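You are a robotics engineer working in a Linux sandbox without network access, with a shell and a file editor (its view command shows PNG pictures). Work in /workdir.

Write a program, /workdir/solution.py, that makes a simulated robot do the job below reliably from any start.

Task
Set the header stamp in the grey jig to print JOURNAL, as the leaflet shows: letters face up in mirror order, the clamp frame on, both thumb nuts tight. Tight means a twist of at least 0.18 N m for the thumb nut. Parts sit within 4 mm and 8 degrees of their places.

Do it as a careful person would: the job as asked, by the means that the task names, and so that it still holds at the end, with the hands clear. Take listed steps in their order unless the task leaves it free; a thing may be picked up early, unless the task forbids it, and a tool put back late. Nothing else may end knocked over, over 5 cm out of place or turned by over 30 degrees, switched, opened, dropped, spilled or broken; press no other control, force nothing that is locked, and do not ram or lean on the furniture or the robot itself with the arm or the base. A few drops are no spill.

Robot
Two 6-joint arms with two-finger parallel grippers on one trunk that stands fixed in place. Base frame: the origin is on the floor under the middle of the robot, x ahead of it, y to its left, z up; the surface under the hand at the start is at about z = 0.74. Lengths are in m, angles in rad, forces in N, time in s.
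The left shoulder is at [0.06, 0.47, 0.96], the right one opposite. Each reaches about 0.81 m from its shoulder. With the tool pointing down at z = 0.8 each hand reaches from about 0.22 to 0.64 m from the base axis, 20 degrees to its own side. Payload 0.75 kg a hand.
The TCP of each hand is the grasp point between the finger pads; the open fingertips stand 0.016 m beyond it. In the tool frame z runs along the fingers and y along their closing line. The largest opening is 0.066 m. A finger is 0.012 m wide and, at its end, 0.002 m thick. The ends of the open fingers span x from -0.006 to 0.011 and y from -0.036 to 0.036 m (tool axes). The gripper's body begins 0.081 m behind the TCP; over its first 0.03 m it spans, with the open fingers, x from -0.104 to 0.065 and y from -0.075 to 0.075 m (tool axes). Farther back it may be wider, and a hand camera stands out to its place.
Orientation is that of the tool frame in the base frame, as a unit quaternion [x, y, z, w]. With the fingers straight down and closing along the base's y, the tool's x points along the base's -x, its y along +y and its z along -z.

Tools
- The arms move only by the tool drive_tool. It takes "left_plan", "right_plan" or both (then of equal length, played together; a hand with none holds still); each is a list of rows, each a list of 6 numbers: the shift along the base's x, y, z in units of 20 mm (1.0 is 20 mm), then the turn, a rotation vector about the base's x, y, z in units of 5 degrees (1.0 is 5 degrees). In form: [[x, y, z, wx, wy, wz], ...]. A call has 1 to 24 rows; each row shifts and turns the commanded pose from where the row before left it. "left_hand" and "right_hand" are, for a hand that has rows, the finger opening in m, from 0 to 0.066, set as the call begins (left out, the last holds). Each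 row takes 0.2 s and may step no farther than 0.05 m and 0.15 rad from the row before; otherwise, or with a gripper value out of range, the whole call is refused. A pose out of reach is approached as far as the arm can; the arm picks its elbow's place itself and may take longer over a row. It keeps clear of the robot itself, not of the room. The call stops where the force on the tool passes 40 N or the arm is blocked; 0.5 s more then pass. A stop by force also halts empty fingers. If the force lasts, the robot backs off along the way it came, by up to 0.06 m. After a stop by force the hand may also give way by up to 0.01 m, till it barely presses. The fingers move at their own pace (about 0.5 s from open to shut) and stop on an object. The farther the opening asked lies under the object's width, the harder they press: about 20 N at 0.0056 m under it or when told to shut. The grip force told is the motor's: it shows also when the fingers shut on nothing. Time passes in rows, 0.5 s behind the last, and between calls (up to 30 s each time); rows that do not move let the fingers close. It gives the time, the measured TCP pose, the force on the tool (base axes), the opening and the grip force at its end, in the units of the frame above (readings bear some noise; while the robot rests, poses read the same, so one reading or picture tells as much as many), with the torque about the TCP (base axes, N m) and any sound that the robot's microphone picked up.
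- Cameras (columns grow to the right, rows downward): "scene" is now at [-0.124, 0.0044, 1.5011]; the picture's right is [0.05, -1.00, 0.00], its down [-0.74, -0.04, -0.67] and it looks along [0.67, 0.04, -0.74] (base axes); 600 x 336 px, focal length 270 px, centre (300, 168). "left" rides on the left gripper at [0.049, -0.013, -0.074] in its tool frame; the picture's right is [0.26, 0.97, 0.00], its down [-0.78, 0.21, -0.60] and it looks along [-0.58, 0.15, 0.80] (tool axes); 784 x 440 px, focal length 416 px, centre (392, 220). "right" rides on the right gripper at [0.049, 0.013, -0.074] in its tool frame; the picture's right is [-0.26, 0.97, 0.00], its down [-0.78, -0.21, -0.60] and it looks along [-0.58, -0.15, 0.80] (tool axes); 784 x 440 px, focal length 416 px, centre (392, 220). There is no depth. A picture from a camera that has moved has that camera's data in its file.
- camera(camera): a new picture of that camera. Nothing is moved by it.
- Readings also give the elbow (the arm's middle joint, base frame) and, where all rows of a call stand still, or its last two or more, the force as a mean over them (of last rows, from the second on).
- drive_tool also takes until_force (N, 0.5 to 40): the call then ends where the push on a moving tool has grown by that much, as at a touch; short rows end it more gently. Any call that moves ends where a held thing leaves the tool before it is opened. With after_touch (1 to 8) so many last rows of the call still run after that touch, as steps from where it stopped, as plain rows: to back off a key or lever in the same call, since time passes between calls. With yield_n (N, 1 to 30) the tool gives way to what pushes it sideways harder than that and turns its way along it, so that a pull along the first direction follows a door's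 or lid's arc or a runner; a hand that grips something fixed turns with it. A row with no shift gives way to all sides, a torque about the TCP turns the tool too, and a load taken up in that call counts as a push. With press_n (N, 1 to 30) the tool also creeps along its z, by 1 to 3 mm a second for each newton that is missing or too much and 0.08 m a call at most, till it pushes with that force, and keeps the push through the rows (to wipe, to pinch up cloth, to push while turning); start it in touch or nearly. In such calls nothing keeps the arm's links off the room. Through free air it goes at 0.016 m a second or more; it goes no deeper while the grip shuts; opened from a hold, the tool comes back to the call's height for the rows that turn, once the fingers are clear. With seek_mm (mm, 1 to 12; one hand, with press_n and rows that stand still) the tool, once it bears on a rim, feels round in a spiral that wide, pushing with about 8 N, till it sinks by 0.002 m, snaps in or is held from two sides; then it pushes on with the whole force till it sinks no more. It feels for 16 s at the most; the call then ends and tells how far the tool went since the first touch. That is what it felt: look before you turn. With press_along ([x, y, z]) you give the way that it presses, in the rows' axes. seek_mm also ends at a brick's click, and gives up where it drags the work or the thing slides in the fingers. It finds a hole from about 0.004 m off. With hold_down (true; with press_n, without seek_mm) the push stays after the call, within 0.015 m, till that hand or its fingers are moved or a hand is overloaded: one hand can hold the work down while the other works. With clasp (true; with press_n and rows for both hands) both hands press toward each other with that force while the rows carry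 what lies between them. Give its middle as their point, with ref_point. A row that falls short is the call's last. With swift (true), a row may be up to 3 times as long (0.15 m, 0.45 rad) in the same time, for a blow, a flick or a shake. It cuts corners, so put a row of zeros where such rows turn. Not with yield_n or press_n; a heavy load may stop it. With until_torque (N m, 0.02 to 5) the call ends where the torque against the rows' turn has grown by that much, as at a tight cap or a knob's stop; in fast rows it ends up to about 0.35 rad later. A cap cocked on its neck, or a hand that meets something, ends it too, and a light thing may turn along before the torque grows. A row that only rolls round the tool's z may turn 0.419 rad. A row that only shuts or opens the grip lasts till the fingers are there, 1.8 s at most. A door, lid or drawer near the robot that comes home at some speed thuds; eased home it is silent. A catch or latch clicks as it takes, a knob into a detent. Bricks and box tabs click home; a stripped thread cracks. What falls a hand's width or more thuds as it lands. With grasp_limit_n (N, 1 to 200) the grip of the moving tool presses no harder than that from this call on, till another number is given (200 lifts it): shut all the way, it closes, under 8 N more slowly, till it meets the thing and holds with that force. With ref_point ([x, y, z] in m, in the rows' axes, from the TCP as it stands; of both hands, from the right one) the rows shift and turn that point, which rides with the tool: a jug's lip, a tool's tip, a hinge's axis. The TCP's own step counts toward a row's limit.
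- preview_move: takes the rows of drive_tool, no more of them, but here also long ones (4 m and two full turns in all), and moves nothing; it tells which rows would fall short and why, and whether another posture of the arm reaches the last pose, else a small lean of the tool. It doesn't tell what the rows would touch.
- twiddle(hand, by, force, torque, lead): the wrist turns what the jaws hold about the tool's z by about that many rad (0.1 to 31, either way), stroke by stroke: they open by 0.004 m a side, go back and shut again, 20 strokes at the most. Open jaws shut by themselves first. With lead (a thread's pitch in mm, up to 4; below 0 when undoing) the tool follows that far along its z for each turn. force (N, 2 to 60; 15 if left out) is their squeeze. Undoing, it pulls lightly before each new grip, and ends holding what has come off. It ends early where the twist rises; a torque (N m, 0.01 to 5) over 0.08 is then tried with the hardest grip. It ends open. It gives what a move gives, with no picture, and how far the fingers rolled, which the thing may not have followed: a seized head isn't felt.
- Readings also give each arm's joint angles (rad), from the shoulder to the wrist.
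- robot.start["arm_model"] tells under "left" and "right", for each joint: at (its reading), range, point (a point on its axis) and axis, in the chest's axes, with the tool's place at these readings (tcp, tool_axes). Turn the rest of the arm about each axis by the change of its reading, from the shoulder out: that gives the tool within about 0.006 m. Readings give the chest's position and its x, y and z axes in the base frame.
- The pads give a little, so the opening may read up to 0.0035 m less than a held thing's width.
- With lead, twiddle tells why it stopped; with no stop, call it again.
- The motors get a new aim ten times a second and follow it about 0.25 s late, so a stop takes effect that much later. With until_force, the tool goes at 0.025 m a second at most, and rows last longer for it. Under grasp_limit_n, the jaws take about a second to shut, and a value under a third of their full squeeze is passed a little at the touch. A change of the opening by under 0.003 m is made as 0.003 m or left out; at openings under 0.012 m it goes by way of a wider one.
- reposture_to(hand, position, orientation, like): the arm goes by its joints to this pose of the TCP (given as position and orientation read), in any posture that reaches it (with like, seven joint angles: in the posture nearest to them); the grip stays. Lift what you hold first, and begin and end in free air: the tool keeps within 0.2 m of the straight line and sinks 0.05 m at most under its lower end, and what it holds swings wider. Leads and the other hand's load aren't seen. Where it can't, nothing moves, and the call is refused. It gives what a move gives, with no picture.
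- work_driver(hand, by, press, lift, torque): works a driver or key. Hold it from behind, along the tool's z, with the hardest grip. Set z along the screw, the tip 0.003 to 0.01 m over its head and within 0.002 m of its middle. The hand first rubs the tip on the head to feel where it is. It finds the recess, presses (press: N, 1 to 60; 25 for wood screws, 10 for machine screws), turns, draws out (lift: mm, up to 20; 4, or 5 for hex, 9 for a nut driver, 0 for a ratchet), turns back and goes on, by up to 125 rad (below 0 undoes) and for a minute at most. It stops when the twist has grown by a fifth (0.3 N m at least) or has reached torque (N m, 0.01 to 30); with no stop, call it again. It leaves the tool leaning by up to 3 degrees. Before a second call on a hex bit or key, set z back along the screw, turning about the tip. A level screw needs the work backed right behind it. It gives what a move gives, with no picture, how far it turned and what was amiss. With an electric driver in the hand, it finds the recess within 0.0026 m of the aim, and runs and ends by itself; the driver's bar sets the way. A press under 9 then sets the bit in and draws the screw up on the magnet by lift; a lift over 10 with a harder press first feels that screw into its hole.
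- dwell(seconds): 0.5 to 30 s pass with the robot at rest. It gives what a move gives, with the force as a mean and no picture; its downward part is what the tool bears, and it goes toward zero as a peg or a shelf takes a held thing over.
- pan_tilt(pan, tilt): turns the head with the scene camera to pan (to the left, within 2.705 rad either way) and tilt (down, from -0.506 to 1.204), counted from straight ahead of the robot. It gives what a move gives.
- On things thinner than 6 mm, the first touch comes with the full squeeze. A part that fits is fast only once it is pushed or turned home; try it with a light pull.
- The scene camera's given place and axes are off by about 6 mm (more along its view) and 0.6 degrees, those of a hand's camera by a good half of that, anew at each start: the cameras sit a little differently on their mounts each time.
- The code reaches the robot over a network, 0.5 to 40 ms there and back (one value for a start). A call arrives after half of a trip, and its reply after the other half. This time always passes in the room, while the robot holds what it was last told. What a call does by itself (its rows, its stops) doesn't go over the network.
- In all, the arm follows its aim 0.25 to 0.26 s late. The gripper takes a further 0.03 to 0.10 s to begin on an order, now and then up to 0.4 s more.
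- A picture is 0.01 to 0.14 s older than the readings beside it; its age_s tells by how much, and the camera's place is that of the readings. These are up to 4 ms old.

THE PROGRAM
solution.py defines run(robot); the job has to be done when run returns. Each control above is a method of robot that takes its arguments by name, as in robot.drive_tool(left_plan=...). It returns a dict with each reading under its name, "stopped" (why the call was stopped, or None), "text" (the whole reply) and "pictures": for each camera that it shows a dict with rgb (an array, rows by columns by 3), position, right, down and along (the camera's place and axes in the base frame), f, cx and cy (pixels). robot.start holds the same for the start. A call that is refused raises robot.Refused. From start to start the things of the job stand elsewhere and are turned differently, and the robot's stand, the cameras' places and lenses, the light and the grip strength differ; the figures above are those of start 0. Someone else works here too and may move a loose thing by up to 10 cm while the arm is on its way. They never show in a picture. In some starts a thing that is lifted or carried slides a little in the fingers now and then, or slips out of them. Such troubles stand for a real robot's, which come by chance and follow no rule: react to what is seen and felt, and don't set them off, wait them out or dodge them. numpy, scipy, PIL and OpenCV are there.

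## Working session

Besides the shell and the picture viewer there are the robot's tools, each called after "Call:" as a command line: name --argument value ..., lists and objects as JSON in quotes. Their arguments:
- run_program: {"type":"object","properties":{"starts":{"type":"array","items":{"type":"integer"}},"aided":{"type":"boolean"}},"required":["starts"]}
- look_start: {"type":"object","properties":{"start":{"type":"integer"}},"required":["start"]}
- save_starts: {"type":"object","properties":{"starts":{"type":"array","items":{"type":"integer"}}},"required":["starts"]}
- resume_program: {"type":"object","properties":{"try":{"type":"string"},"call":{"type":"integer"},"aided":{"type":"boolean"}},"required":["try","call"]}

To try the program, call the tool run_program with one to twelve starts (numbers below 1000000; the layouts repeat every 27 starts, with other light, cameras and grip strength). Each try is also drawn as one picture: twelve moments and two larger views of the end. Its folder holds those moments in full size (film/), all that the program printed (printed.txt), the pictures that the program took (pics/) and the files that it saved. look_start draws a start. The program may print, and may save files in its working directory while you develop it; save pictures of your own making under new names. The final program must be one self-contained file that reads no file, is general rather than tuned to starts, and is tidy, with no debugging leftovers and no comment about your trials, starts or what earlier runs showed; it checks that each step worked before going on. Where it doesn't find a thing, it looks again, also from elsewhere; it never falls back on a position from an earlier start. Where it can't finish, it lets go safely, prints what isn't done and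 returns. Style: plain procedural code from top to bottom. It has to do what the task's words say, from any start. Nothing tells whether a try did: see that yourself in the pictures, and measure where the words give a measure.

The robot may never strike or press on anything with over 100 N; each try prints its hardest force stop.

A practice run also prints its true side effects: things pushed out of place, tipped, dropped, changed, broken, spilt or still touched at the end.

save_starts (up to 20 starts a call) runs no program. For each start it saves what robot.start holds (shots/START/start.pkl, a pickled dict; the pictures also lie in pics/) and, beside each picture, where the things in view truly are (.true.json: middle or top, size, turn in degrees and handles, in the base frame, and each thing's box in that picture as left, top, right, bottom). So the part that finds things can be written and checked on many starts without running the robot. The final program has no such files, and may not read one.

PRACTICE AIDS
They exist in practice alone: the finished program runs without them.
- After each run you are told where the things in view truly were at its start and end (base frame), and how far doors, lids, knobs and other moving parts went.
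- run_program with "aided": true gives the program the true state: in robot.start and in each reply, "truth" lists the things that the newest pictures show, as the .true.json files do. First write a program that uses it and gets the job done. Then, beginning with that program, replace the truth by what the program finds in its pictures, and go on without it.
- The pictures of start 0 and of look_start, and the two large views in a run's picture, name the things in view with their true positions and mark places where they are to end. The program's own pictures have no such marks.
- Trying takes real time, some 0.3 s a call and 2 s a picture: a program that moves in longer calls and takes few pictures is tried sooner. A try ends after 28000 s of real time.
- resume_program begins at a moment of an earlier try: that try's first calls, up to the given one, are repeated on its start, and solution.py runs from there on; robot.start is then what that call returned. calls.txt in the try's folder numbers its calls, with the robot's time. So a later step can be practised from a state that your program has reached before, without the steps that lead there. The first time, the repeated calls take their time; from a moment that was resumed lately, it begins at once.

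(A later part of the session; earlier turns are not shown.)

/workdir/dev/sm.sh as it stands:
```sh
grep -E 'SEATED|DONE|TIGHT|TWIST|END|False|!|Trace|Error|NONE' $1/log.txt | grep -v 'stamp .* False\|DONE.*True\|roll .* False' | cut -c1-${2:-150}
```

```bash
cd /workdir && cut -c1-170 runs/015_start22/log.txt | awk 'NR>230' | grep -v '  stamp \(left\|right\) True\|fingers' | awk '/PART frame/{f=1} f' | head -260
```

```text
[226 417s] PART frame real 490s cpu 79s
[226 417s]  plan frame right cost 2.9 final True w 40.0 tool in part [ -0.  -12.8  18.5] z [ 0.    0.26 -0.97] x [0.  1.  0.3] to 463.9 -82.0 778.0 -0.0 -0.0 -180.0
[227 422s]     travel left True [300. 400. 980.] miss 3.9 -1.5 10.2 0.3 -0.9 -0.5 gap 65.8
[228 427s]     travel right True [ 572. -138.  831.] miss 0.6 -0.1 -1.5 0.1 -0.2 0.2 gap 65.8
[229 427s]   refind frame True score 0.81 alike 0.72 n 162 moved 0.3 0.5 -0.1 -0.1 -0.3 -0.2 | truth-est [1.5 1.9 0.5] yaw 0.3 tilt 0
[230 431s]       miss -1.1 -1.0 -0.9 0.2 0.1 -0.2
[231 433s]       miss -1.8 -1.6 -2.3 -0.1 0.3 -0.2
[232 434s]       miss 1.6 -0.6 -1.0 -0.0 0.1 -0.1
[232 434s]    line_up True 1.5 -0.6 -1.0 -0.0 0.1 -0.1 z 17.5
[233 435s]    sink 1.1 -0.7 0.1 0.0 0.3 -0.1 in stamp 121.5 -30.7 13.6 -0.2 0.0 -26.5
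[234 437s]  plan right right cost 1.7 final True w 40.0 tool in part [  2.1 -12.   18.3] z [-0.    0.26 -0.96] x [0.  1.  0.3] to 464.1 -82.0 778.0 0.0 0.0 0.0
[235 440s]     travel right True [466. -94. 841.] miss 0.1 0.9 1.0 0.0 0.1 0.1 gap 39.3
[236 440s]   grip True score 0.81 alike 0.31 n 146 moved 1.8 0.3 -0.7 -0.2 -0.3 0.0 gap 39.3 | truth-est [1.1 2.7 0.7] yaw -0.1 tilt 0
[237 443s]       miss 2.0 -0.4 -0.0 -0.0 -0.2 0.0
[238 444s]       miss 0.5 1.3 0.4 0.2 0.2 -0.0
[239 446s]       miss -0.3 -0.9 -0.2 -0.0 -0.2 0.1
[239 446s]    line_up True -0.2 -0.9 -0.2 -0.0 -0.2 0.1 z 67.0
[240 447s]    sink -0.6 -0.7 -0.8 -0.2 0.1 0.2 in stamp -0.6 -0.7 53.2 -0.2 0.1 0.2
[241 448s]    sink 0.3 0.0 1.2 -0.0 -0.0 0.2 in stamp 0.3 0.0 48.2 -0.0 -0.0 0.2
[242 449s]    sink 1.2 1.0 7.2 0.3 -0.2 0.3 in stamp 1.2 1.0 43.2 0.3 -0.2 0.3
[243 453s]    swing 16 [2. 0. 0.] in stamp 1.3 1.4 42.7 0.4 -0.4 0.1
[245 456s]     travel right True [466. -94. 841.] miss -0.3 1.6 0.6 -0.0 0.2 0.1 gap 55.4
[247 457s]   refind frame True score 0.86 alike 0.74 n 114 moved 0.0 -1.8 -0.6 -0.4 0.1 0.0 | truth-est [1.7 4.3 1.8] yaw -0.1 tilt 0
[247 457s]  SEATED frame False 1.3 -0.3 4.2 -0.0 -0.3 0.1 in stamp 1.3 -0.3 42.2 -0.0 -0.3 0.1
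[247 457s]  plan frame right cost 1.3 final True w 40.0 tool in part [ 0.   0.  17.5] z [-0. -0. -1.] x [ 0.  1. -0.] to 464.1 -82.0 778.0 0.0 0.0 0.0
[248 460s]     travel right True [465. -82. 840.] miss 1.0 -1.2 0.3 0.2 0.1 -0.0 gap 66.0
[249 460s]   refind frame True score 0.86 alike 0.75 n 111 moved 0.2 0.1 0.2 -0.1 0.1 -0.2 | truth-est [1.4 4.2 1.6] yaw 0.0 tilt 0
[250 462s]       miss -2.5 1.9 -0.2 -0.1 0.0 0.2
[251 464s]       miss -2.2 -1.3 -2.8 -0.5 0.4 -0.0
[252 466s]       miss 1.6 -0.6 -1.1 -0.0 -0.0 -0.1
[252 466s]    line_up True 1.6 -0.6 -1.1 -0.0 -0.0 -0.1 z 46.4
[253 466s]    sink 0.9 -1.3 -0.6 0.1 -0.1 -0.1 in stamp 2.4 -1.6 41.8 -0.0 -0.3 -0.2
[254 468s]  plan right right cost 0.7 final True w 40.0 tool in part [-0.  -1.1 16.2] z [ 0. -0. -1.] x [ 0.  1. -0.] to 464.1 -82.0 778.0 0.0 0.0 0.0
[255 471s]     travel right True [464. -83. 839.] miss 0.3 0.3 0.0 0.3 -0.3 0.0 gap 39.3
[256 471s]   grip True score 0.82 alike 0.32 n 173 moved -0.1 1.5 1.2 0.0 -0.2 0.0 gap 39.3 | truth-est [0.7 2.2 0.7] yaw -0.1 tilt 1
[257 473s]       miss -1.0 -0.1 0.3 -0.2 0.0 -0.0
[258 475s]       miss 0.8 0.1 1.2 0.1 -0.1 -0.1
[259 476s]       miss -0.7 -1.1 -2.2 -0.3 0.3 -0.0
[260 478s]       miss -0.2 -0.9 -1.0 -0.0 0.2 0.1
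[260 478s]    line_up True -0.2 -0.9 -1.0 -0.0 0.2 0.1 z 67.0
[261 479s]    sink 0.6 0.1 2.8 0.2 -0.2 0.2 in stamp 0.6 0.1 56.8 0.2 -0.2 0.2
[262 480s]    sink -0.4 -0.7 -0.7 -0.1 0.3 0.0 in stamp -0.4 -0.7 46.3 -0.1 0.3 0.0
[263 482s]    sink 1.2 0.4 1.7 0.2 0.1 -0.0 in stamp 1.2 0.4 37.7 0.2 0.1 -0.0
[265 485s]     travel right True [464. -83. 839.] miss 1.4 1.7 0.5 0.3 -0.2 -0.1 gap 55.4
[267 486s]   refind frame True score 0.80 alike 0.75 n 111 moved 0.1 -0.4 -1.0 -0.4 -0.1 -0.1 | truth-est [0.6 2.9 1.4] yaw 0.1 tilt 0
[267 486s]  SEATED frame True 1.2 0.1 -1.4 -0.3 0.0 -0.2 in stamp 1.2 0.1 36.6 -0.3 0.0 -0.2
[267 486s] DONE frame True
[267 486s] PART first nut real 559s cpu 87s
[267 486s]  plan first nut left cost 7.1 final False w 25.5 tool in part [-0.9  0.7 19.7] z [ 0.08 -0.07 -0.99] x [-0.8  0.6 -0.1] to 365.0 -5.0 740.0 -0.0 -0.0 -160.0
[268 491s]     travel right True [ 300. -400.  980.] miss -0.5 -0.3 6.1 0.2 -0.2 0.0 gap 66.0
[269 495s]     travel left True [543. 127. 831.] miss -0.6 0.0 -0.2 0.1 -0.2 -0.2 gap 65.8
[270 495s]   refind first nut True score 0.81 alike 0.78 n 139 moved -0.9 1.1 0.8 -0.1 0.0 -0.0 | truth-est [ 0.6  2.3 -1.6] yaw -80.0 tilt 0
[271 497s]       miss -0.5 0.5 -2.3 0.3 0.1 0.1
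[271 497s]    line_up True -0.5 0.6 -2.3 0.3 0.1 0.1 z 5.1
[272 497s]    sink -1.4 -0.1 -1.0 0.3 0.1 0.0 in stamp 83.0 204.5 0.0 0.2 0.0 0.0
[273 498s]  plan left left cost 7.0 final False w 25.5 tool in part [-2.6  0.9 17. ] z [ 0.08 -0.06 -1.  ] x [-0.8  0.6 -0.1] to 305.0 40.0 740.0 -0.0 -0.0 -160.0
[275 507s]     travel left True [308.  40. 782.] miss 0.5 -0.9 0.9 -0.0 0.0 0.0 gap 24.2
[276 507s]   grip True score 0.74 alike 0.21 n 89 moved 0.8 0.3 1.1 -0.6 -1.0 -0.0 gap 24.2 | truth-est [0.8 2.5 0.5] yaw -80.0 tilt 0
[277 508s]       miss -1.2 2.1 -1.2 0.6 0.5 0.0
[277 508s]    line_up True -1.3 2.2 -1.1 0.6 0.5 0.0 z 5.0
[278 510s]    sink -0.1 0.4 0.9 0.1 0.2 0.5 in stamp -159.2 122.5 -0.1 -0.2 0.2 -159.5
[280 513s]     travel left True [308.  40. 782.] miss 1.1 -0.5 0.3 -0.4 -0.1 0.2 gap 40.3
[282 514s]   refind first nut True score 0.75 alike 0.80 n 139 moved -0.4 0.4 -0.1 0.0 -0.4 -0.0 | truth-est [ 0.5  2.2 -0.3] yaw -79.5 tilt 0
[282 514s]  SEATED first nut False -159.7 214.9 -52.2 0.3 0.2 -159.5 in stamp -159.6 122.9 -0.2 0.3 0.2 -159.5
[282 514s]  plan first nut right cost 0.0 final True w 25.5 tool in part [ 0.  -0.  19.2] z [-0.  0. -1.] x [ 1.  -0.2 -0. ] to 464.1 -174.1 792.0 0.0 0.0 170.0
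[284 523s]     travel left True [300. 400. 980.] miss 0.9 0.0 2.2 -0.1 -0.5 -0.1 gap 66.0
[285 527s]     travel right True [304.  41. 830.] miss 1.1 -0.6 -4.7 -0.4 0.5 -0.1 gap 66.0
[286 527s]   refind first nut True score 0.82 alike 0.75 n 138 moved -1.1 0.5 1.1 0.0 -0.1 -0.0 | truth-est [ 1.7  1.7 -1.4] yaw -79.5 tilt 0
[287 529s]       miss -0.9 0.7 1.1 -0.3 0.2 0.2
[287 529s]    line_up True -1.0 0.6 1.1 -0.3 0.2 0.2 z 4.9
[288 530s]    sink -0.5 1.5 1.6 0.1 0.1 0.1 in stamp -161.2 124.9 2.5 0.1 0.3 -159.4
[289 531s]  plan right right cost 0.0 final True w 25.5 tool in part [-0.1 -0.9 19.6] z [-0.  0. -1.] x [ 1.  -0.2 -0. ] to 464.1 -174.1 792.0 0.0 0.0 170.0
[290 535s]     travel right True [ 464. -173.  838.] miss 0.3 -0.6 2.4 0.3 -0.2 0.0 gap 24.2
[291 535s]   grip True score 0.70 alike 0.09 n 99 moved -0.1 0.8 -0.2 -0.1 2.7 0.1 gap 24.2 | truth-est [1.3 1.9 0.3] yaw -82.1 tilt 1
[292 536s]       miss -0.7 0.5 0.6 0.4 0.1 -0.0
[293 538s]       miss 0.3 -0.0 -0.9 -0.1 0.1 -0.0
[293 538s]    line_up True 0.3 -0.1 -0.9 -0.1 0.1 -0.0 z 61.0
[294 539s]    sink -0.2 0.4 1.0 0.0 0.1 0.0 in stamp -0.2 -91.7 52.0 0.1 -0.0 170.0
[296 542s]     travel right True [ 464. -173.  838.] miss 1.3 -0.2 1.0 0.0 -0.2 -0.1 gap 40.3
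[298 543s]   refind first nut True score 0.77 alike 0.89 n 138 moved 0.4 -0.2 0.3 0.0 0.1 0.0 | truth-est [ 0.7  1.9 -0.8] yaw -82.0 tilt 0
[298 543s]  SEATED first nut True 0.2 0.2 0.3 0.2 -0.0 170.0 in stamp 0.2 -91.9 52.3 0.2 -0.0 170.0
[298 543s] DONE first nut True
[298 543s] PART first nut real 617s cpu 93s
[299 545s]     travel right True [ 464. -174.  837.] miss -1.8 0.8 -1.1 -0.1 -0.0 0.3 gap 66.0
[304 552s]       miss 0.7 -0.2 -0.2 0.0 -0.0 -0.2
[304 552s]    line_up True 0.7 -0.2 -0.2 0.0 -0.0 -0.2 z 56.0
[306 558s]    roll 5.70 True q5 2.85 twist -0.02 gap 24.4 pads [  0.3 -92.5  54. ]
[310 565s]       miss 0.7 0.0 0.2 0.1 -0.2 -0.3
[310 565s]    line_up True 0.7 0.0 0.2 0.1 -0.2 -0.3 z 56.0
[312 571s]    roll 5.70 True q5 2.84 twist 0.03 gap 24.2 pads [  0.3 -92.1  54.7]
[316 578s]       miss 0.3 -0.4 0.5 -0.2 -0.2 0.0
[316 578s]    line_up True 0.3 -0.4 0.5 -0.2 -0.2 0.0 z 56.0
[318 582s]    roll 5.70 True q5 2.85 twist -0.03 gap 24.2 pads [ -0.5 -92.1  55.1]
[322 589s]       miss -0.7 0.2 -0.4 -0.1 0.2 -0.2
[322 589s]    line_up True -0.7 0.2 -0.4 -0.1 0.2 -0.2 z 56.0
[324 596s]    roll 5.70 True q5 2.84 twist 0.07 gap 24.4 pads [ -0.6 -92.2  54.8]
[328 603s]       miss 0.8 2.0 -0.9 0.0 -0.0 -0.1
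[329 604s]       miss 0.8 -1.9 1.2 0.0 0.1 -0.1
[330 606s]       miss -1.3 -0.2 -0.7 -0.0 -0.1 0.2
[330 606s]    line_up True -1.3 -0.2 -0.7 -0.0 -0.1 0.2 z 56.0
[332 611s]    roll 5.70 True q5 2.84 twist 0.10 gap 24.7 pads [ -1.2 -93.4  53.6]
[336 618s]       miss 0.3 1.5 -0.0 -0.1 0.2 -0.1
[337 620s]       miss 0.5 -1.5 -0.1 0.2 -0.1 -0.1
[338 622s]       miss -0.5 1.6 0.7 0.2 0.0 0.0
[339 623s]       miss -0.7 0.4 -0.3 0.1 -0.1 -0.1
[339 623s]    line_up True -0.7 0.4 -0.3 0.1 -0.1 -0.1 z 56.0
[341 628s]    roll 5.70 True q5 2.85 twist 0.01 gap 24.7 pads [ -0.7 -92.6  54.4]
[345 635s]       miss -1.4 -0.7 0.0 -0.1 -0.2 0.0
[346 637s]       miss -0.6 0.2 -0.5 -0.2 0.1 0.0
[346 637s]    line_up True -0.6 0.1 -0.5 -0.2 0.1 0.0 z 56.0
[348 642s]    ! drive_tool stopped in row 11 (right hand): the torque grew by the amount asked; the commanded pose is now the measured one stopped in row 11 (right hand):
[348 642s]    roll 5.70 False q5 0.99 twist -0.10 gap 24.2 pads [ -0.6 -92.1  54.5]
[351 646s]       miss -0.5 -2.3 -0.5 -0.2 0.2 0.8
[352 647s]       miss 0.0 -0.5 -1.0 -0.3 0.2 0.7
[352 647s]    line_up True -0.0 -0.6 -1.0 -0.3 0.2 0.7 z 56.0
[354 649s]    roll 0.07 True q5 1.03 twist 0.19 gap 24.2 pads [  0.  -92.5  54.8]
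[355 650s]    roll 0.07 True q5 1.09 twist 0.22 gap 24.2 pads [  0.1 -92.5  54.8]
[356 650s]    roll 0.07 True q5 1.15 twist 0.22 gap 24.2 pads [  0.2 -92.5  54.7]
[357 651s]    roll 0.07 True q5 1.22 twist 0.27 gap 24.2 pads [  0.2 -92.5  54.7]
[358 652s]    roll 0.07 True q5 1.28 twist 0.25 gap 24.2 pads [  0.2 -92.5  54.7]
[361 656s]       miss -0.5 1.1 1.0 0.1 -0.1 0.4
[362 657s]       miss 1.8 -0.1 0.2 0.1 -0.1 0.2
[363 659s]       miss -1.5 -0.1 -0.1 0.2 -0.3 0.2
[364 661s]       miss 0.5 -0.2 0.7 -0.1 0.1 -0.1
[364 661s]    line_up True 0.5 -0.2 0.7 -0.1 0.1 -0.1 z 56.0
[366 662s]    roll 0.07 True q5 1.32 twist 0.19 gap 24.2 pads [  0.6 -92.3  56.5]
[367 663s]    roll 0.07 True q5 1.38 twist 0.27 gap 24.2 pads [  0.5 -92.1  56.5]
[368 664s]    roll 0.07 True q5 1.44 twist 0.29 gap 24.2 pads [  0.2 -92.1  56.5]
[369 665s]    roll 0.07 True q5 1.50 twist 0.32 gap 24.2 pads [  0.2 -91.9  56.4]
[370 666s]    roll 0.07 True q5 1.57 twist 0.34 gap 24.2 pads [  0.1 -91.7  56.3]
[373 669s]       miss 0.8 1.6 1.4 -0.0 -0.1 -0.1
[374 671s]       miss -0.5 -1.5 -3.5 -0.3 0.4 -0.1
[375 673s]       miss -1.1 0.3 -1.0 0.2 -0.1 0.1
[375 673s]    line_up True -1.0 0.3 -1.0 0.2 -0.1 0.1 z 56.0
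[377 674s]    roll 0.07 True q5 1.60 twist 0.21 gap 24.2 pads [ -0.8 -91.7  54.7]
[378 675s]    roll 0.07 True q5 1.67 twist 0.25 gap 24.2 pads [ -0.8 -91.6  54.6]
[379 676s]    roll 0.07 True q5 1.73 twist 0.33 gap 24.2 pads [ -0.9 -91.4  54.6]
[380 676s]    roll 0.07 True q5 1.79 twist 0.22 gap 24.2 pads [ -0.9 -91.3  54.6]
[381 677s]    roll 0.07 True q5 1.86 twist 0.25 gap 24.2 pads [ -1.  -90.7  54.9]
[384 681s]       miss -1.7 -0.6 -2.0 -0.5 0.5 0.1
[385 683s]       miss 0.9 0.9 2.4 0.1 -0.1 -0.1
[386 684s]       miss 0.9 0.3 1.8 0.2 -0.4 -0.0
[386 684s]    line_up True 1.0 0.4 1.8 0.2 -0.4 -0.0 z 56.0
[388 686s]    roll 0.07 True q5 1.90 twist 0.17 gap 24.7 pads [  0.4 -92.2  56.5]
[389 687s]    roll 0.07 True q5 1.96 twist 0.24 gap 24.7 pads [  0.  -91.9  56.3]
[390 688s]    roll 0.07 True q5 2.04 twist 0.17 gap 25.0 pads [ -0.2 -91.5  56. ]
[391 688s]    roll 0.07 True q5 2.11 twist 0.20 gap 24.7 pads [ -0.3 -91.5  55.7]
[392 689s]    roll 0.07 True q5 2.18 twist 0.09 gap 24.4 pads [ -0.4 -91.8  55.6]
[395 693s]       miss -0.1 0.3 -0.8 -0.1 0.1 -0.1
[395 693s]    line_up True -0.1 0.2 -0.8 -0.1 0.1 -0.1 z 56.0
[397 694s]    roll 0.07 True q5 2.23 twist 0.09 gap 24.2 pads [  0.3 -91.5  54.8]
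[398 695s]    roll 0.07 True q5 2.29 twist 0.17 gap 24.2 pads [  0.3 -91.4  54.4]
[399 696s]    roll 0.07 True q5 2.34 twist 0.30 gap 24.2 pads [ -0.5 -91.2  54.3]
[400 697s]    roll 0.07 True q5 2.40 twist 0.44 gap 24.2 pads [ -0.3 -90.8  54. ]
[401 697s]    roll 0.07 True q5 2.46 twist 0.38 gap 24.4 pads [ -0.4 -90.3  54.3]
[401 697s]  TWIST 0.30
[403 700s]     travel right True [ 465. -174.  835.] miss 0.3 -0.1 -1.3 -0.1 -0.2 -0.2 gap 37.4
[405 701s]   refind first nut True score 0.76 alike 0.84 n 139 moved -0.2 0.4 -0.4 0.0 -0.0 -0.0 | truth-est [ 1.   1.7 -0.1] yaw 39.0 tilt 0
[405 701s] TIGHT first nut True -0.2 -91.7 45.6 0.0 -0.0 -0.0 | truth-est [ 1.   1.7 -0.1] yaw 39.0 tilt 0 [129.0, -11.0]
[405 701s] PART second nut real 791s cpu 94s
[405 701s]  plan second nut right cost 10.9 final False w 25.5 tool in part [ 0.  -0.  19.2] z [-0.  0. -1.] x [ 1.  -0.2 -0. ] to 365.0 -5.0 740.0 0.0 0.0 0.0
[407 713s]     travel right True [ 358. -226.  830.] miss 0.1 1.0 2.3 0.1 -0.3 -0.0 gap 65.5
[408 713s]   refind second nut True score 0.78 alike 0.76 n 138 moved 0.6 -2.2 -0.4 0.1 0.5 -0.0 | truth-est [ 0.7  1.8 -1.1] yaw 79.0 tilt 0
[409 716s]       miss 1.0 0.5 -0.1 0.1 -0.2 0.0
[409 716s]    line_up True 1.1 0.6 -0.1 0.1 -0.2 0.0 z 4.6
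[410 716s]    sink -0.6 -0.7 -1.4 -0.2 0.1 0.0 in stamp -106.5 -147.4 -0.7 -0.2 0.1 0.0
[411 717s]  plan right right cost 11.0 final False w 25.5 tool in part [-0.  -0.2 17.6] z [-0. -0. -1.] x [ 1.  -0.2 -0. ] to 365.0 -5.0 740.0 0.0 0.0 170.0
[413 726s]     travel right True [365.  -5. 783.] miss -1.7 -3.0 -4.6 -0.4 0.1 0.2 gap 25.0
[414 726s]   grip True score 0.72 alike -0.07 n 101 moved -0.4 0.2 -0.1 0.7 1.6 -0.0 gap 25.0 | truth-est [ 1.9  1.9 -0.7] yaw 78.8 tilt 2
[415 728s]       miss -2.3 -0.6 0.7 -0.0 0.2 -0.1
[415 728s]    line_up True -2.3 -0.6 0.7 -0.0 0.2 -0.1 z 5.0
[416 729s]    sink -1.0 0.1 1.2 -0.1 0.1 -0.1 in stamp -100.1 77.1 0.2 0.2 0.1 169.9
[418 733s]     travel right True [365.  -5. 783.] miss 2.9 -0.4 1.4 0.3 -0.4 -0.3 gap 40.8
[420 734s]   refind second nut True score 0.76 alike 0.78 n 139 moved 0.4 0.3 0.7 0.2 0.3 -0.0 | truth-est [ 1.6  1.6 -1.4] yaw 79.1 tilt 0
[420 734s]  SEATED second nut False -99.7 -14.7 -51.1 0.6 -0.2 169.8 in stamp -99.7 77.4 0.9 0.6 -0.2 169.8
[420 734s]  plan second nut left cost 3.9 final True w 25.5 tool in part [ 0.8 -0.1 19.6] z [-0.07  0.01 -1.  ] x [ 1.  -0.2 -0.1] to 464.1 10.1 792.0 0.0 0.0 -50.0
[421 739s]     travel right True [ 300. -400.  980.] miss -1.1 2.2 3.2 0.4 -0.4 0.2 gap 65.8
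[422 743s]     travel left True [360.  -3. 830.] miss -0.1 0.1 -1.0 0.1 0.3 0.1 gap 66.0
[423 743s]   refind second nut True score 0.85 alike 0.80 n 139 moved -0.1 0.2 -0.4 -0.0 0.1 0.0 | truth-est [ 1.7  1.4 -1. ] yaw 79.1 tilt 0
[424 745s]       miss 0.1 1.8 -2.9 0.1 0.2 0.0
[425 747s]       miss -0.9 -0.3 -1.1 0.4 0.2 0.0
[425 747s]    line_up True -0.9 -0.1 -1.1 0.4 0.2 0.0 z 4.5
[426 748s]    sink -0.7 -0.3 -0.1 0.4 0.2 0.0 in stamp -100.5 77.3 0.4 0.9 -0.7 169.9
[427 748s]  plan left left cost 4.1 final True w 25.5 tool in part [ 0.6  1.  19.3] z [-0.07  0.01 -1.  ] x [ 1.  -0.2 -0.1] to 464.1 10.1 792.0 0.0 0.0 140.0
[428 752s]     travel left True [463.  10. 837.] miss 0.3 1.0 -3.9 0.3 0.4 -0.1 gap 24.7
[429 752s]   grip True score 0.75 alike 0.14 n 94 moved -0.3 -0.9 0.2 1.1 -0.9 -0.0 gap 24.7 | truth-est [ 2.1  1.8 -1.8] yaw 79.1 tilt 0
[430 754s]       miss 1.2 2.7 -1.7 0.4 0.3 0.5
[431 756s]       miss -3.1 -3.3 -1.3 0.1 0.0 -0.2
[432 757s]       miss -0.6 1.9 -1.5 0.2 0.3 -0.1
[433 759s]       miss 0.1 -1.6 2.6 -0.3 -0.2 -0.3
[434 761s]       miss -0.7 0.5 -2.8 0.2 0.2 -0.1
[435 762s]       miss 1.2 -1.5 4.0 -0.4 -0.4 -0.1
[435 762s]    line_up False 1.4 -1.6 4.0 -0.4 -0.4 -0.1 z 61.0
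[435 762s]  plan left left cost 4.0 final True w 25.5 tool in part [ 0.9 -0.3 19.1] z [-0.07  0.03 -1.  ] x [ 1.  -0.2 -0.1] to 464.1 10.1 792.0 0.0 0.0 160.0
[436 765s]     travel left True [463.  11. 837.] miss -1.2 0.2 -4.6 0.5 0.3 -0.1 gap 24.7
[437 765s]   grip True score 0.71 alike 0.15 n 94 moved -0.0 -0.1 0.1 -0.2 0.0 0.0 gap 24.7 | truth-est [ 2.3  1.6 -1.8] yaw 79.1 tilt 1
[438 767s]       miss -0.8 0.8 -5.4 0.3 0.1 0.1
[439 769s]    line_up False 2.9 -0.1 8.0 -0.3 -0.4 0.1 z 61.0
[439 769s]  plan left left cost 3.9 final True w 25.5 tool in part [ 0.9 -0.3 19. ] z [-0.07  0.03 -1.  ] x [ 1.  -0.2 -0.1] to 464.0 10.2 792.0 0.0 0.0 150.0
[440 772s]     travel left True [463.  11. 837.] miss 1.1 1.4 2.4 -0.1 0.1 0.1 gap 24.7
[441 772s]   grip True score 0.73 alike 0.04 n 94 moved -0.1 0.0 0.0 -0.1 0.2 -0.0 gap 24.7 | truth-est [ 2.   1.4 -0.9] yaw 78.8 tilt 2
[442 774s]    line_up False 0.9 -3.0 10.3 -0.7 -0.4 0.0 z 61.0
[442 774s]  plan left left cost 4.0 final True w 25.5 tool in part [ 0.9 -0.3 19. ] z [-0.07  0.03 -1.  ] x [ 1.  -0.2 -0.1] to 464.0 10.1 792.0 0.0 0.0 150.0
[443 776s]     travel left True [463.  11. 837.] miss 0.3 -0.5 -0.5 -0.2 0.0 0.0 gap 24.7
[444 776s]   grip True score 0.73 alike 0.09 n 94 moved -0.1 -0.0 0.0 -0.1 0.2 -0.0 gap 24.7 | truth-est [ 2.7  1.4 -2. ] yaw 79.0 tilt 2
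[445 779s]    line_up False 1.6 -3.2 9.6 -0.5 -0.5 -0.2 z 61.0
[445 779s]  plan left left cost 4.0 final True w 25.5 tool in part [ 0.9 -0.3 18.9] z [-0.07  0.03 -1.  ] x [ 1.  -0.2 -0.1] to 464.0 10.1 792.0 0.0 0.0 150.0
[446 781s]     travel left True [463.  11. 837.] miss 1.3 0.7 -2.6 0.3 0.1 0.0 gap 24.7
[447 781s]   grip True score 0.74 alike 0.19 n 94 moved -0.0 -0.0 -0.1 0.0 0.2 -0.0 gap 24.7 | truth-est [ 1.8  1.1 -1.8] yaw 79.0 tilt 1
[448 783s]       miss -0.1 0.0 2.4 0.1 -0.1 -0.0
[448 783s]    line_up True -0.0 0.0 2.4 0.1 -0.1 -0.0 z 61.0
[449 784s]    sink 0.7 -1.3 8.6 -0.4 -0.5 -0.2 in stamp 0.7 90.8 59.6 -0.8 0.4 149.8
[450 788s]    swing 16 [2. 0. 0.] in stamp -0.0 87.5 59.6 -1.1 0.9 149.9
[451 792s]    swing 16 [3.5 0.  0. ] in stamp 1.6 89.2 59.4 -1.6 0.6 150.0
[451 792s]  plan left left cost 11.0 final False w 25.5 tool in part [ 0.9 -0.3 19. ] z [-0.08  0.02 -1.  ] x [ 1.  -0.2 -0.1] to 365.0 -5.0 740.0 0.0 0.0 170.0
[452 796s]     travel left True [364.  -5. 784.] miss 1.9 -1.7 12.1 -0.7 -1.0 -0.1 gap 24.7
[453 796s]   grip True score 0.75 alike 0.07 n 94 moved -0.2 0.1 0.1 0.4 0.9 -0.0 gap 24.7 | truth-est [ 2.   1.9 -0.7] yaw 78.1 tilt 1
[454 798s]       miss -0.8 1.1 0.1 0.0 -0.2 -0.0
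[454 798s]    line_up True -0.8 1.1 0.1 0.0 -0.2 -0.0 z 5.0
[455 798s]    sink -1.0 1.3 1.6 0.2 -0.0 -0.0 in stamp -100.0 78.3 0.6 -0.0 -0.3 170.0
[457 802s]     travel left True [364.  -5. 784.] miss 0.7 -1.6 2.0 0.0 -0.2 -0.0 gap 40.8
[459 803s]   refind second nut True score 0.77 alike 0.82 n 139 moved -0.1 -0.2 -0.1 0.1 0.3 0.0 | truth-est [ 1.   1.9 -1. ] yaw 79.0 tilt 0
[459 803s]  SEATED second nut False -100.1 -14.0 -51.5 0.4 -0.4 170.0 in stamp -100.1 78.1 0.5 0.4 -0.4 170.0
[459 803s]  plan second nut left cost 3.9 final True w 25.5 tool in part [ 0.6 -0.5 19.6] z [-0.05  0.04 -1.  ] x [ 0.8 -0.6 -0.1] to 464.0 10.1 792.0 0.0 0.0 -50.0
[460 808s]     travel left True [361.   0. 830.] miss -2.4 1.9 -1.9 -0.1 0.1 -0.0 gap 65.8
[461 808s]   refind second nut True score 0.84 alike 0.73 n 139 moved 0.2 0.1 -0.5 -0.1 0.2 0.0 | truth-est [ 0.8  1.9 -0.5] yaw 79.0 tilt 0
[462 810s]       miss 1.2 -0.6 2.2 0.0 0.1 0.0
[462 810s]    line_up True 1.1 -0.6 2.2 0.0 0.1 0.0 z 4.0
[463 811s]    sink 1.3 -0.6 -0.0 -0.1 -0.0 -0.0 in stamp -98.6 77.6 -0.0 0.3 -0.2 169.9
[464 812s]  plan left left cost 4.4 final True w 25.5 tool in part [-0.6 -0.  18.9] z [-0.05  0.04 -1.  ] x [ 0.8 -0.6 -0.1] to 464.0 10.1 792.0 0.0 0.0 170.0
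[465 816s]     travel left True [465.  10. 837.] miss -0.4 0.8 -10.1 0.7 0.9 0.1 gap 24.7
[466 816s]   grip True score 0.75 alike 0.23 n 94 moved -0.0 0.4 0.3 0.6 1.2 0.0 gap 24.7 | truth-est [ 1.5  1.5 -1.7] yaw 78.8 tilt 1
[467 817s]       miss -1.5 -1.5 4.8 -0.2 -0.1 -0.1
[468 819s]       miss 0.9 -2.0 3.3 -0.3 -0.3 -0.1
[469 821s]       miss 0.3 -0.2 0.7 -0.1 -0.1 -0.2
[469 821s]    line_up True 0.3 -0.2 0.7 -0.1 -0.1 -0.2 z 61.0
[470 822s]    sink 0.2 -0.4 2.6 -0.1 -0.4 0.0 in stamp 0.2 91.7 53.6 -0.6 0.1 170.0
[472 825s]     travel left True [465.  10. 837.] miss -1.0 1.2 0.6 0.0 -0.2 0.0 gap 40.8
[474 826s]   refind second nut True score 0.72 alike 0.92 n 139 moved -0.2 0.5 -0.6 0.1 0.1 0.0 | truth-est [ 1.1  1.7 -1.6] yaw 74.9 tilt 0
[474 826s]  SEATED second nut True -0.1 0.1 1.1 -0.5 -0.0 170.0 in stamp -0.1 92.2 53.1 -0.5 -0.0 170.0
[474 826s] DONE second nut True
[474 826s] PART second nut real 939s cpu 111s
[475 828s]     travel left True [463.  11. 837.] miss -0.4 -0.2 -1.7 0.3 0.3 0.0 gap 65.8
[480 834s]    line_up False 7.6 0.1 13.8 0.4 -0.1 0.1 z 56.0
[482 835s]    ! drive_tool None left hand out of reach, approached as far as the arm can: row 1 (row 1: joint 2 at its end (1 is at the shoulder); short by 0.006 m and 0.
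[483 837s]    line_up False 8.9 2.6 14.1 0.1 -0.3 0.5 z 56.0
[486 840s]    line_up False 7.5 3.2 14.1 0.3 -0.2 0.3 z 56.0
[489 843s]    line_up False 8.6 2.0 14.0 0.1 -0.3 0.3 z 56.0
[492 846s]    line_up False 7.6 3.4 14.1 0.5 -0.2 0.1 z 56.0
[495 848s]    line_up False 7.3 4.3 14.1 0.3 -0.2 0.6 z 56.0
[498 852s]    line_up False 8.3 2.8 14.1 0.2 -0.4 -0.0 z 56.0
[501 854s]    line_up False 11.2 4.7 14.3 -0.1 -0.7 0.8 z 56.0
[504 858s]       miss -0.1 -0.4 -0.7 1.0 0.6 0.1
[504 858s]    line_up True -0.2 -0.2 -0.7 1.0 0.6 0.1 z 56.0
[506 864s]    roll 5.70 True q5 2.84 twist 0.03 gap 24.2 pads [-2.3 92.3 52.6]
[510 871s]       miss 0.3 0.8 -0.3 0.7 0.4 -0.0
[510 871s]    line_up True 0.3 0.9 -0.4 0.7 0.4 -0.0 z 56.0
[512 873s]    roll 0.07 True q5 -2.79 twist 0.09 gap 24.4 pads [-0.  93.  52.9]
[513 873s]    roll 0.07 True q5 -2.73 twist 0.02 gap 24.4 pads [ 0.2 93.  52.6]
[514 874s]    roll 0.07 True q5 -2.66 twist 0.05 gap 24.4 pads [ 0.3 93.  52.6]
```

View /workdir/start0/pics/000_scene.png

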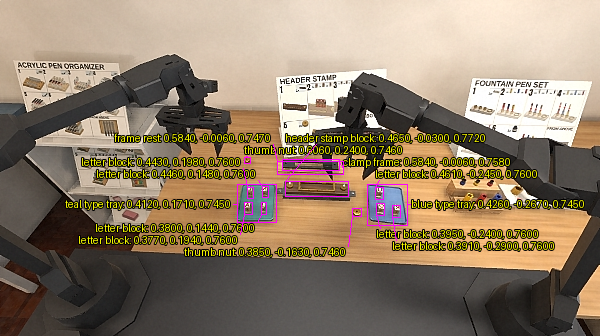

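```bash
cd /workdir && cut -c1-200 runs/015_start22/log.txt | awk '/^\[514 /{f=1} f' | grep -v '  stamp \(left\|right\) True\|fingers\|  miss' | head -150; sh dev/sm.sh runs/015_start9 130 | head -90
```

```text
[514 874s]    roll 0.07 True q5 -2.66 twist 0.05 gap 24.4 pads [ 0.3 93.  52.6]
[515 875s]    roll 0.07 True q5 -2.60 twist 0.05 gap 24.2 pads [ 0.3 92.9 52.5]
[516 876s]    roll 0.07 True q5 -2.53 twist 0.10 gap 24.2 pads [ 0.3 92.9 52.5]
[520 881s]    line_up True -0.3 -0.0 -0.9 0.4 0.2 0.1 z 56.0
[522 882s]    roll 0.07 True q5 -2.48 twist 0.06 gap 24.2 pads [ 0.  91.8 54.9]
[523 883s]    roll 0.07 True q5 -2.41 twist 0.04 gap 24.2 pads [-0.  91.8 54.8]
[524 884s]    roll 0.07 True q5 -2.35 twist 0.04 gap 24.2 pads [-0.1 91.7 54.7]
[525 885s]    roll 0.07 True q5 -2.28 twist 0.02 gap 24.2 pads [-0.1 91.7 54.8]
[526 885s]    roll 0.07 True q5 -2.22 twist 0.01 gap 24.2 pads [-0.1 91.7 54.8]
[532 894s]    line_up True -1.2 0.3 -0.4 0.1 0.0 -0.0 z 56.0
[534 896s]    roll 0.07 True q5 -2.16 twist 0.05 gap 24.2 pads [-0.4 92.3 55.2]
[535 897s]    roll 0.07 True q5 -2.09 twist 0.04 gap 24.2 pads [-0.4 92.3 55.2]
[536 898s]    roll 0.07 True q5 -2.03 twist 0.07 gap 24.2 pads [-0.5 92.2 55.3]
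[537 898s]    roll 0.07 True q5 -1.96 twist 0.02 gap 24.2 pads [-0.5 92.2 55.3]
[538 899s]    roll 0.07 True q5 -1.90 twist 0.02 gap 24.2 pads [-0.4 92.1 55.5]
[546 911s]    line_up False 1.2 -1.7 4.4 -0.3 -0.4 -0.2 z 56.0
[549 914s]    line_up True -0.5 0.9 -1.0 -0.1 -0.1 0.1 z 56.0
[551 916s]    roll 0.07 True q5 -1.84 twist 0.08 gap 24.2 pads [-0.9 92.6 55. ]
[552 917s]    roll 0.07 True q5 -1.77 twist 0.08 gap 24.2 pads [-0.9 92.6 55. ]
[553 918s]    roll 0.07 True q5 -1.70 twist 0.01 gap 24.2 pads [ 0.1 92.3 54.3]
[554 918s]    roll 0.07 True q5 -1.64 twist 0.10 gap 24.2 pads [ 0.1 92.4 54.3]
[555 919s]    roll 0.07 True q5 -1.58 twist 0.02 gap 24.2 pads [-0.1 92.4 54.4]
[555 919s]  TWIST 0.06
[557 922s]     travel left True [463.  11. 835.] miss -1.5 2.5 -4.9 0.5 0.5 -0.1 gap 38.2
[559 923s]   refind second nut True score 0.75 alike 0.86 n 138 moved -0.9 0.6 5.0 0.2 -0.4 0.0 | truth-est [ 0.9  2.3 -0.5] yaw 24.0 tilt 0
[566 933s]    line_up True -0.2 -0.3 -0.4 0.4 -0.1 0.0 z 56.0
[568 940s]    roll 5.70 True q5 2.84 twist 0.05 gap 24.4 pads [-0.  91.6 52.4]
[572 947s]    line_up True 0.5 0.1 -0.3 0.1 -0.2 -0.1 z 56.0
[574 952s]    roll 5.70 True q5 2.84 twist 0.02 gap 24.2 pads [-0.2 91.8 52.9]
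[581 964s]    line_up True -0.6 -0.8 -0.2 -0.1 -0.1 0.2 z 56.0
[583 970s]    roll 5.70 True q5 2.84 twist 0.01 gap 24.2 pads [ 0.3 91.3 52. ]
[590 982s]    line_up True 0.1 -0.8 -0.9 0.0 0.1 0.0 z 56.0
[592 987s]    roll 5.70 True q5 2.83 twist 0.07 gap 24.2 pads [-0.2 91.6 51.4]
[601 1002s]    line_up False 2.0 2.5 -0.0 0.1 0.2 0.0 z 56.0
[608 1013s]    line_up True 0.0 0.7 -0.8 -0.1 -0.1 0.1 z 56.0
[610 1019s]    roll 5.70 True q5 2.83 twist 0.06 gap 24.2 pads [-0.5 92.5 51.7]
[614 1026s]    line_up True -0.4 -0.4 1.1 -0.1 -0.1 0.1 z 56.0
[616 1029s]    ! drive_tool stopped in row 7 (left hand): the torque grew by the amount asked; the commanded pose is now the measured one stopped in row 7 (left hand): the torque grew by the amount as
[616 1029s]    roll 5.70 False q5 -0.60 twist -0.15 gap 24.2 pads [-1.6 92.6 55.6]
[621 1036s]    line_up True 0.8 -0.5 -0.5 -0.2 -0.0 0.2 z 56.0
[623 1038s]    roll 0.07 True q5 -0.57 twist 0.20 gap 24.4 pads [ 0.7 91.7 54.5]
[624 1039s]    roll 0.07 True q5 -0.50 twist 0.20 gap 24.4 pads [ 0.8 91.6 54.4]
[625 1040s]    roll 0.07 True q5 -0.44 twist 0.28 gap 24.4 pads [ 0.7 91.6 54.4]
[626 1040s]    roll 0.07 True q5 -0.38 twist 0.31 gap 24.4 pads [ 0.7 91.6 54.4]
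[627 1041s]    roll 0.07 True q5 -0.31 twist 0.34 gap 24.4 pads [ 0.9 91.5 54.3]
[633 1050s]    line_up True -0.3 -0.7 -1.0 0.0 -0.1 0.1 z 56.0
[635 1052s]    roll 0.07 True q5 -0.29 twist 0.40 gap 24.4 pads [ 0.8 91.3 54.8]
[636 1053s]    roll 0.07 True q5 -0.23 twist 0.40 gap 24.4 pads [ 0.9 91.3 54.6]
[637 1053s]    roll 0.07 True q5 -0.16 twist 0.37 gap 24.7 pads [ 1.  91.1 54.6]
[638 1054s]    roll 0.07 True q5 -0.09 twist 0.28 gap 24.7 pads [ 1.1 91.1 54.2]
[639 1055s]    roll 0.07 True q5 -0.01 twist 0.24 gap 24.7 pads [ 0.5 91.5 54.2]
[642 1059s]    line_up True 0.5 -0.8 -0.3 -0.2 0.2 0.1 z 56.0
[644 1060s]    roll 0.07 True q5 0.04 twist 0.12 gap 24.7 pads [ 1.1 90.7 55.6]
[645 1061s]    roll 0.07 True q5 0.10 twist 0.19 gap 24.7 pads [ 1.  90.6 55.5]
[646 1062s]    roll 0.07 True q5 0.18 twist 0.07 gap 24.2 pads [ 0.9 90.8 55.4]
[647 1062s]    roll 0.07 True q5 0.23 twist 0.19 gap 24.2 pads [ 0.5 91.4 55.5]
[648 1063s]    roll 0.07 True q5 0.28 twist 0.38 gap 24.2 pads [ 0.6 91.7 55.2]
[651 1067s]    line_up True 0.0 -0.5 1.9 -0.5 -0.0 -0.1 z 56.0
[653 1069s]    roll 0.07 True q5 0.30 twist 0.41 gap 24.2 pads [ 0.2 91.8 57.2]
[654 1070s]    roll 0.07 True q5 0.36 twist 0.40 gap 24.4 pads [-0.2 92.6 57.2]
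[655 1070s]    roll 0.07 True q5 0.43 twist 0.40 gap 24.7 pads [-0.  93.3 57.3]
[656 1071s]    roll 0.07 True q5 0.50 twist 0.36 gap 24.7 pads [-0.1 94.  57.2]
[657 1072s]    roll 0.07 True q5 0.59 twist 0.15 gap 24.2 pads [ 0.5 95.  57.1]
[660 1075s]    line_up True 0.3 -0.5 0.3 -0.3 0.3 -0.2 z 56.0
[662 1077s]    roll 0.07 True q5 0.64 twist 0.13 gap 24.7 pads [ 0.4 91.4 54.8]
[663 1077s]    roll 0.07 True q5 0.71 twist 0.07 gap 24.7 pads [ 0.  91.6 54.9]
[664 1078s]    roll 0.07 True q5 0.77 twist 0.13 gap 24.4 pads [ 0.5 91.4 54.4]
[665 1079s]    roll 0.07 True q5 0.81 twist 0.38 gap 24.4 pads [ 0.2 91.6 54.4]
[666 1080s]    roll 0.07 True q5 0.87 twist 0.41 gap 24.4 pads [ 0.3 92.1 54.4]
[666 1080s]  TWIST 0.37
[668 1083s]     travel left True [464.  11. 834.] miss -0.5 0.5 -5.0 0.4 0.4 0.1 gap 37.4
[670 1084s]   refind second nut True score 0.75 alike 0.91 n 139 moved 0.3 -0.2 0.6 0.2 -0.0 -0.0 | truth-est [ 0.7  2.1 -1.1] yaw 38.0 tilt 0
[670 1084s] TIGHT second nut True 0.3 91.9 46.6 0.2 -0.0 -0.0 | truth-est [ 0.7  2.1 -1.1] yaw 38.0 tilt 0 [130.0, 128.0]
[671 1089s]     travel left True [300. 400. 980.] miss 2.2 -0.1 7.7 0.3 -0.7 0.1 gap 65.5
[671 1089s] END real 1352s cpu 114s
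[52 128s]  plan J left cost 7.4 final False w 20.0 tool in part [-0. -0. 36.] z [ 0.  0. -1.] x [-0. -1. -0.] to 365.0 -5.0 740.0 
[58 141s]  plan left left cost 7.5 final False w 20.0 tool in part [-0.3  0.4 35. ] z [ 0. -0. -1.] x [ 0. -1.  0.] to 365.0 -5.0 
[67 156s]  SEATED J False -143.5 78.1 -30.9 0.2 0.0 -149.5 in stamp -143.6 27.1 -0.9 0.2 0.0 -149.5
[88 192s]  SEATED J True -0.2 -0.7 0.0 -0.2 0.0 -0.2 in stamp -0.2 -51.6 30.0 -0.2 0.0 -0.2
[108 225s]  SEATED O True -0.0 -0.0 0.3 -0.4 0.0 0.0 in stamp -0.0 -36.0 30.3 -0.4 0.0 0.0
[124 247s]  SEATED U True -0.2 1.4 0.4 -0.2 0.3 0.1 in stamp -0.2 -17.0 30.4 -0.2 0.3 0.1
[137 270s]    line_up False 0.7 0.3 6.8 0.5 -0.2 0.0 z 41.0
[143 280s]    line_up False 3.7 4.7 18.9 1.1 -1.2 -0.0 z 41.0
[147 287s]    line_up False -0.6 1.0 11.4 0.5 -0.7 0.3 z 41.0
[150 292s]    line_up False 0.9 1.8 12.7 0.6 -0.8 -0.1 z 67.0
[154 298s]    line_up False 1.2 2.2 10.6 0.6 -0.8 -0.1 z 67.0
[154 298s]  plan right right cost 11.0 final False w 20.0 tool in part [-0.   0.1 34.5] z [-0.01  0.26 -0.96] x [0.  1.  0.3] to 3
[164 316s]  SEATED R False -142.2 -45.5 -29.6 -0.3 -0.0 -150.1 in stamp -142.2 -46.4 0.4 -0.3 -0.0 -150.1
[175 338s]  plan right right cost 10.7 final False w 20.0 tool in part [ 0.2  3.1 39.4] z [-0.01  0.12 -0.99] x [0.  1.  0.1] to 3
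[184 355s]  SEATED R False -142.6 -46.2 -30.5 -0.2 -0.2 -149.7 in stamp -142.6 -47.1 -0.5 -0.2 -0.2 -149.7
[203 389s]  SEATED R True 1.0 1.1 0.5 -0.6 0.2 0.5 in stamp 1.0 -0.7 30.5 -0.6 0.2 0.5
[215 415s]    line_up False 2.3 -0.7 9.6 -0.7 -1.1 0.2 z 67.0
[220 423s]    line_up False 1.3 -2.0 9.3 -0.4 -0.2 0.1 z 67.0
[224 429s]    line_up False 0.8 -1.7 12.9 -0.6 -0.7 0.1 z 41.0
[228 436s]    line_up False 2.2 -1.4 13.8 -0.8 -0.7 -0.0 z 41.0
[232 443s]    line_up False 2.7 -1.5 13.7 -0.8 -0.8 0.1 z 67.0
[232 443s]  plan left left cost 12.8 final False w 20.0 tool in part [ 0.1  7.9 38.2] z [-0.   -0.42 -0.91] x [-0.  -0.9  0.4] to 
[240 453s]  SEATED N False -145.1 14.4 -30.7 0.1 0.2 0.3 in stamp -145.2 30.6 -0.7 0.1 0.2 0.3
[251 476s]    line_up False 1.2 -1.2 7.3 -0.2 -0.2 -0.1 z 67.0
[254 481s]    line_up False 1.0 0.0 7.9 -0.2 -0.1 0.3 z 67.0
[267 498s]  SEATED N True -0.5 -3.0 0.5 -1.8 -0.1 -0.1 in stamp -0.5 13.6 30.5 -1.8 -0.1 -0.1
[281 523s]    line_up False 2.5 0.2 10.7 -0.7 -0.4 0.0 z 41.0
[285 529s]    line_up False 1.7 0.7 6.5 -0.4 -0.2 0.1 z 41.0
[299 548s]  SEATED A True 0.4 -0.7 -0.1 -0.9 -0.3 -0.2 in stamp 0.4 30.2 29.9 -0.9 -0.3 -0.2
[323 588s]  SEATED L True -0.6 2.2 1.1 0.2 -0.0 -0.1 in stamp -0.6 48.7 31.1 0.2 -0.0 -0.1
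[323 588s]  plan frame right cost 17.9 final False w 48.2 tool in part [ -5.5 -81.9  18.6] z [ 0.41 -0.   -0.91] x [ 0.9 -0.   0.4
[333 611s]  plan right right cost 10.4 final False w 48.2 tool in part [ -5.  -82.2  18.8] z [ 0.41  0.   -0.91] x [ 0.9 -0.   0.4
[341 623s]  SEATED frame False -143.3 28.6 -37.3 -0.2 -0.5 0.2 in stamp -143.4 28.3 0.7 -0.2 -0.5 0.2
[349 643s]    ! drive_tool stopped in row 8 (right hand): the held thing left the tool; the commanded pose is now the measured one
[349 643s]     travel right False [509. -45. 841.] miss -8.7 6.4 25.5 0.8 -0.9 -0.0 gap 0.0
[371 697s]    line_up False -1.3 -0.8 -2.7 -0.2 0.4 0.1 z 67.0
[387 726s]  SEATED frame True 1.3 -1.0 -1.5 0.1 -0.3 0.0 in stamp 1.3 -1.0 36.5 0.1 -0.3 0.0
[387 726s]  plan first nut left cost 7.7 final False w 25.5 tool in part [-3.   0.5 20.2] z [ 0.27 -0.05 -0.96] x [-0.9  0.2 -0.3]
[390 735s]   refind first nut False score 0.22 alike 0.12 n 140 moved -3.7 4.5 -0.6 -0.2 -0.3 -0.0 | truth-est [ 22.8 -45.2   0. ]
[390 735s]  plan first nut left cost 8.3 final False w 25.5 tool in part [-3.6  2.1 20.3] z [ 0.32 -0.19 -0.93] x [-0.8  0.5 -0.4]
[392 741s]  plan first nut left cost 8.7 final False w 25.5 tool in part [-3.9  2.2 20.3] z [ 0.35 -0.2  -0.91] x [-0.8  0.5 -0.4]
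[399 752s]  plan left left cost 7.7 final False w 25.5 tool in part [-3.6  2.7 19.2] z [ 0.35 -0.2  -0.91] x [-0.8  0.5 -0.4] to 3
[401 757s]  plan left left cost 8.1 final False w 25.5 tool in part [-4.2  2.4 20.5] z [ 0.42 -0.25 -0.87] x [-0.8  0.4 -0.5] to 3
[409 768s]  SEATED first nut False -143.5 122.2 -51.3 0.4 0.1 10.1 in stamp -143.7 29.9 0.7 0.4 0.1 10.1
[419 794s]   grip False score 0.26 alike 0.34 n 101 moved 6.3 -2.6 5.1 3.8 10.1 -0.0 gap 24.3 | truth-est [ 0.7  6.5 -8.1] yaw 36.
[421 798s]   grip False score 0.27 alike 0.34 n 101 moved 6.2 -2.5 5.1 3.9 10.4 -0.0 gap 24.3 | truth-est [ 0.3  6.5 -8.7] yaw 36.
[428 809s]  SEATED first nut True -0.5 0.7 1.3 -0.2 0.3 170.1 in stamp -0.5 -91.4 53.3 -0.2 0.3 170.1
[480 912s]    ! drive_tool stopped in row 10 (right hand): the torque grew by the amount asked; the commanded pose is now the meas
[533 968s]  TWIST 0.23
[537 972s] TIGHT first nut True -0.1 -91.1 46.3 0.0 -0.0 0.1 | truth-est [ 7.1  3.1 -0.8] yaw -5.0 tilt 0 [85.0]
[537 972s]  plan second nut right cost 13.8 final False w 25.5 tool in part [-5.6 -3.2 19.7] z [ 0.51  0.29 -0.81] x [-0.7 -0.4 -0
[544 985s]  plan right right cost 11.9 final False w 25.5 tool in part [-4.6 -3.5 18.7] z [ 0.51  0.29 -0.81] x [-0.7 -0.4 -0.6] t
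[552 999s]  SEATED second nut False -141.5 -64.1 -51.8 -0.0 -0.0 90.2 in stamp -141.4 27.8 0.2 -0.0 -0.0 90.2
[563 1026s]   grip False score 0.28 alike 0.40 n 116 moved 6.1 -4.8 6.1 5.1 6.6 0.2 gap 25.1 | truth-est [ 0.6 10.5 -7.4] yaw 31.1
[565 1030s]   grip False score 0.30 alike 0.40 n 114 moved 6.0 -4.9 5.7 5.2 6.0 0.0 gap 25.1 | truth-est [ 0.7 10.9 -6.4] yaw 31.3
[566 1032s]    line_up False 3.3 -0.4 13.5 -0.1 -0.4 0.1 z 61.0
[568 1035s]   grip False score 0.31 alike 0.39 n 118 moved 6.0 -4.7 5.7 4.4 8.2 0.3 gap 25.1 | truth-est [ 0.8  9.6 -5.6] yaw 31.8
[569 1038s]    line_up False 1.9 -1.6 10.4 -0.4 -0.5 -0.0 z 61.0
[571 1040s]   grip False score 0.31 alike 0.39 n 114 moved 6.5 -5.1 5.2 4.9 5.9 0.0 gap 25.1 | truth-est [ 0.7 10.8 -5.9] yaw 32.0
[578 1052s]  SEATED second nut True 0.0 -0.3 0.5 -0.2 0.2 -130.0 in stamp 0.0 91.8 52.5 -0.2 0.2 -130.0
[594 1081s]    line_up False 2.4 -2.2 9.1 -0.4 -0.6 0.1 z 56.0
[598 1086s]    line_up False 0.7 -2.6 6.2 -0.4 -0.5 0.1 z 56.0
[635 1162s]    ! drive_tool stopped in row 9 (left hand): the torque grew by the amount asked; the commanded pose is now the measu
[682 1208s]  TWIST 0.26
[686 1212s] TIGHT second nut True 0.2 91.5 46.5 0.1 -0.1 0.1 | truth-est [ 6.4  3.5 -1. ] yaw 58.0 tilt 0 [148.0]
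[688 1219s] END real 1511s cpu 140s
```

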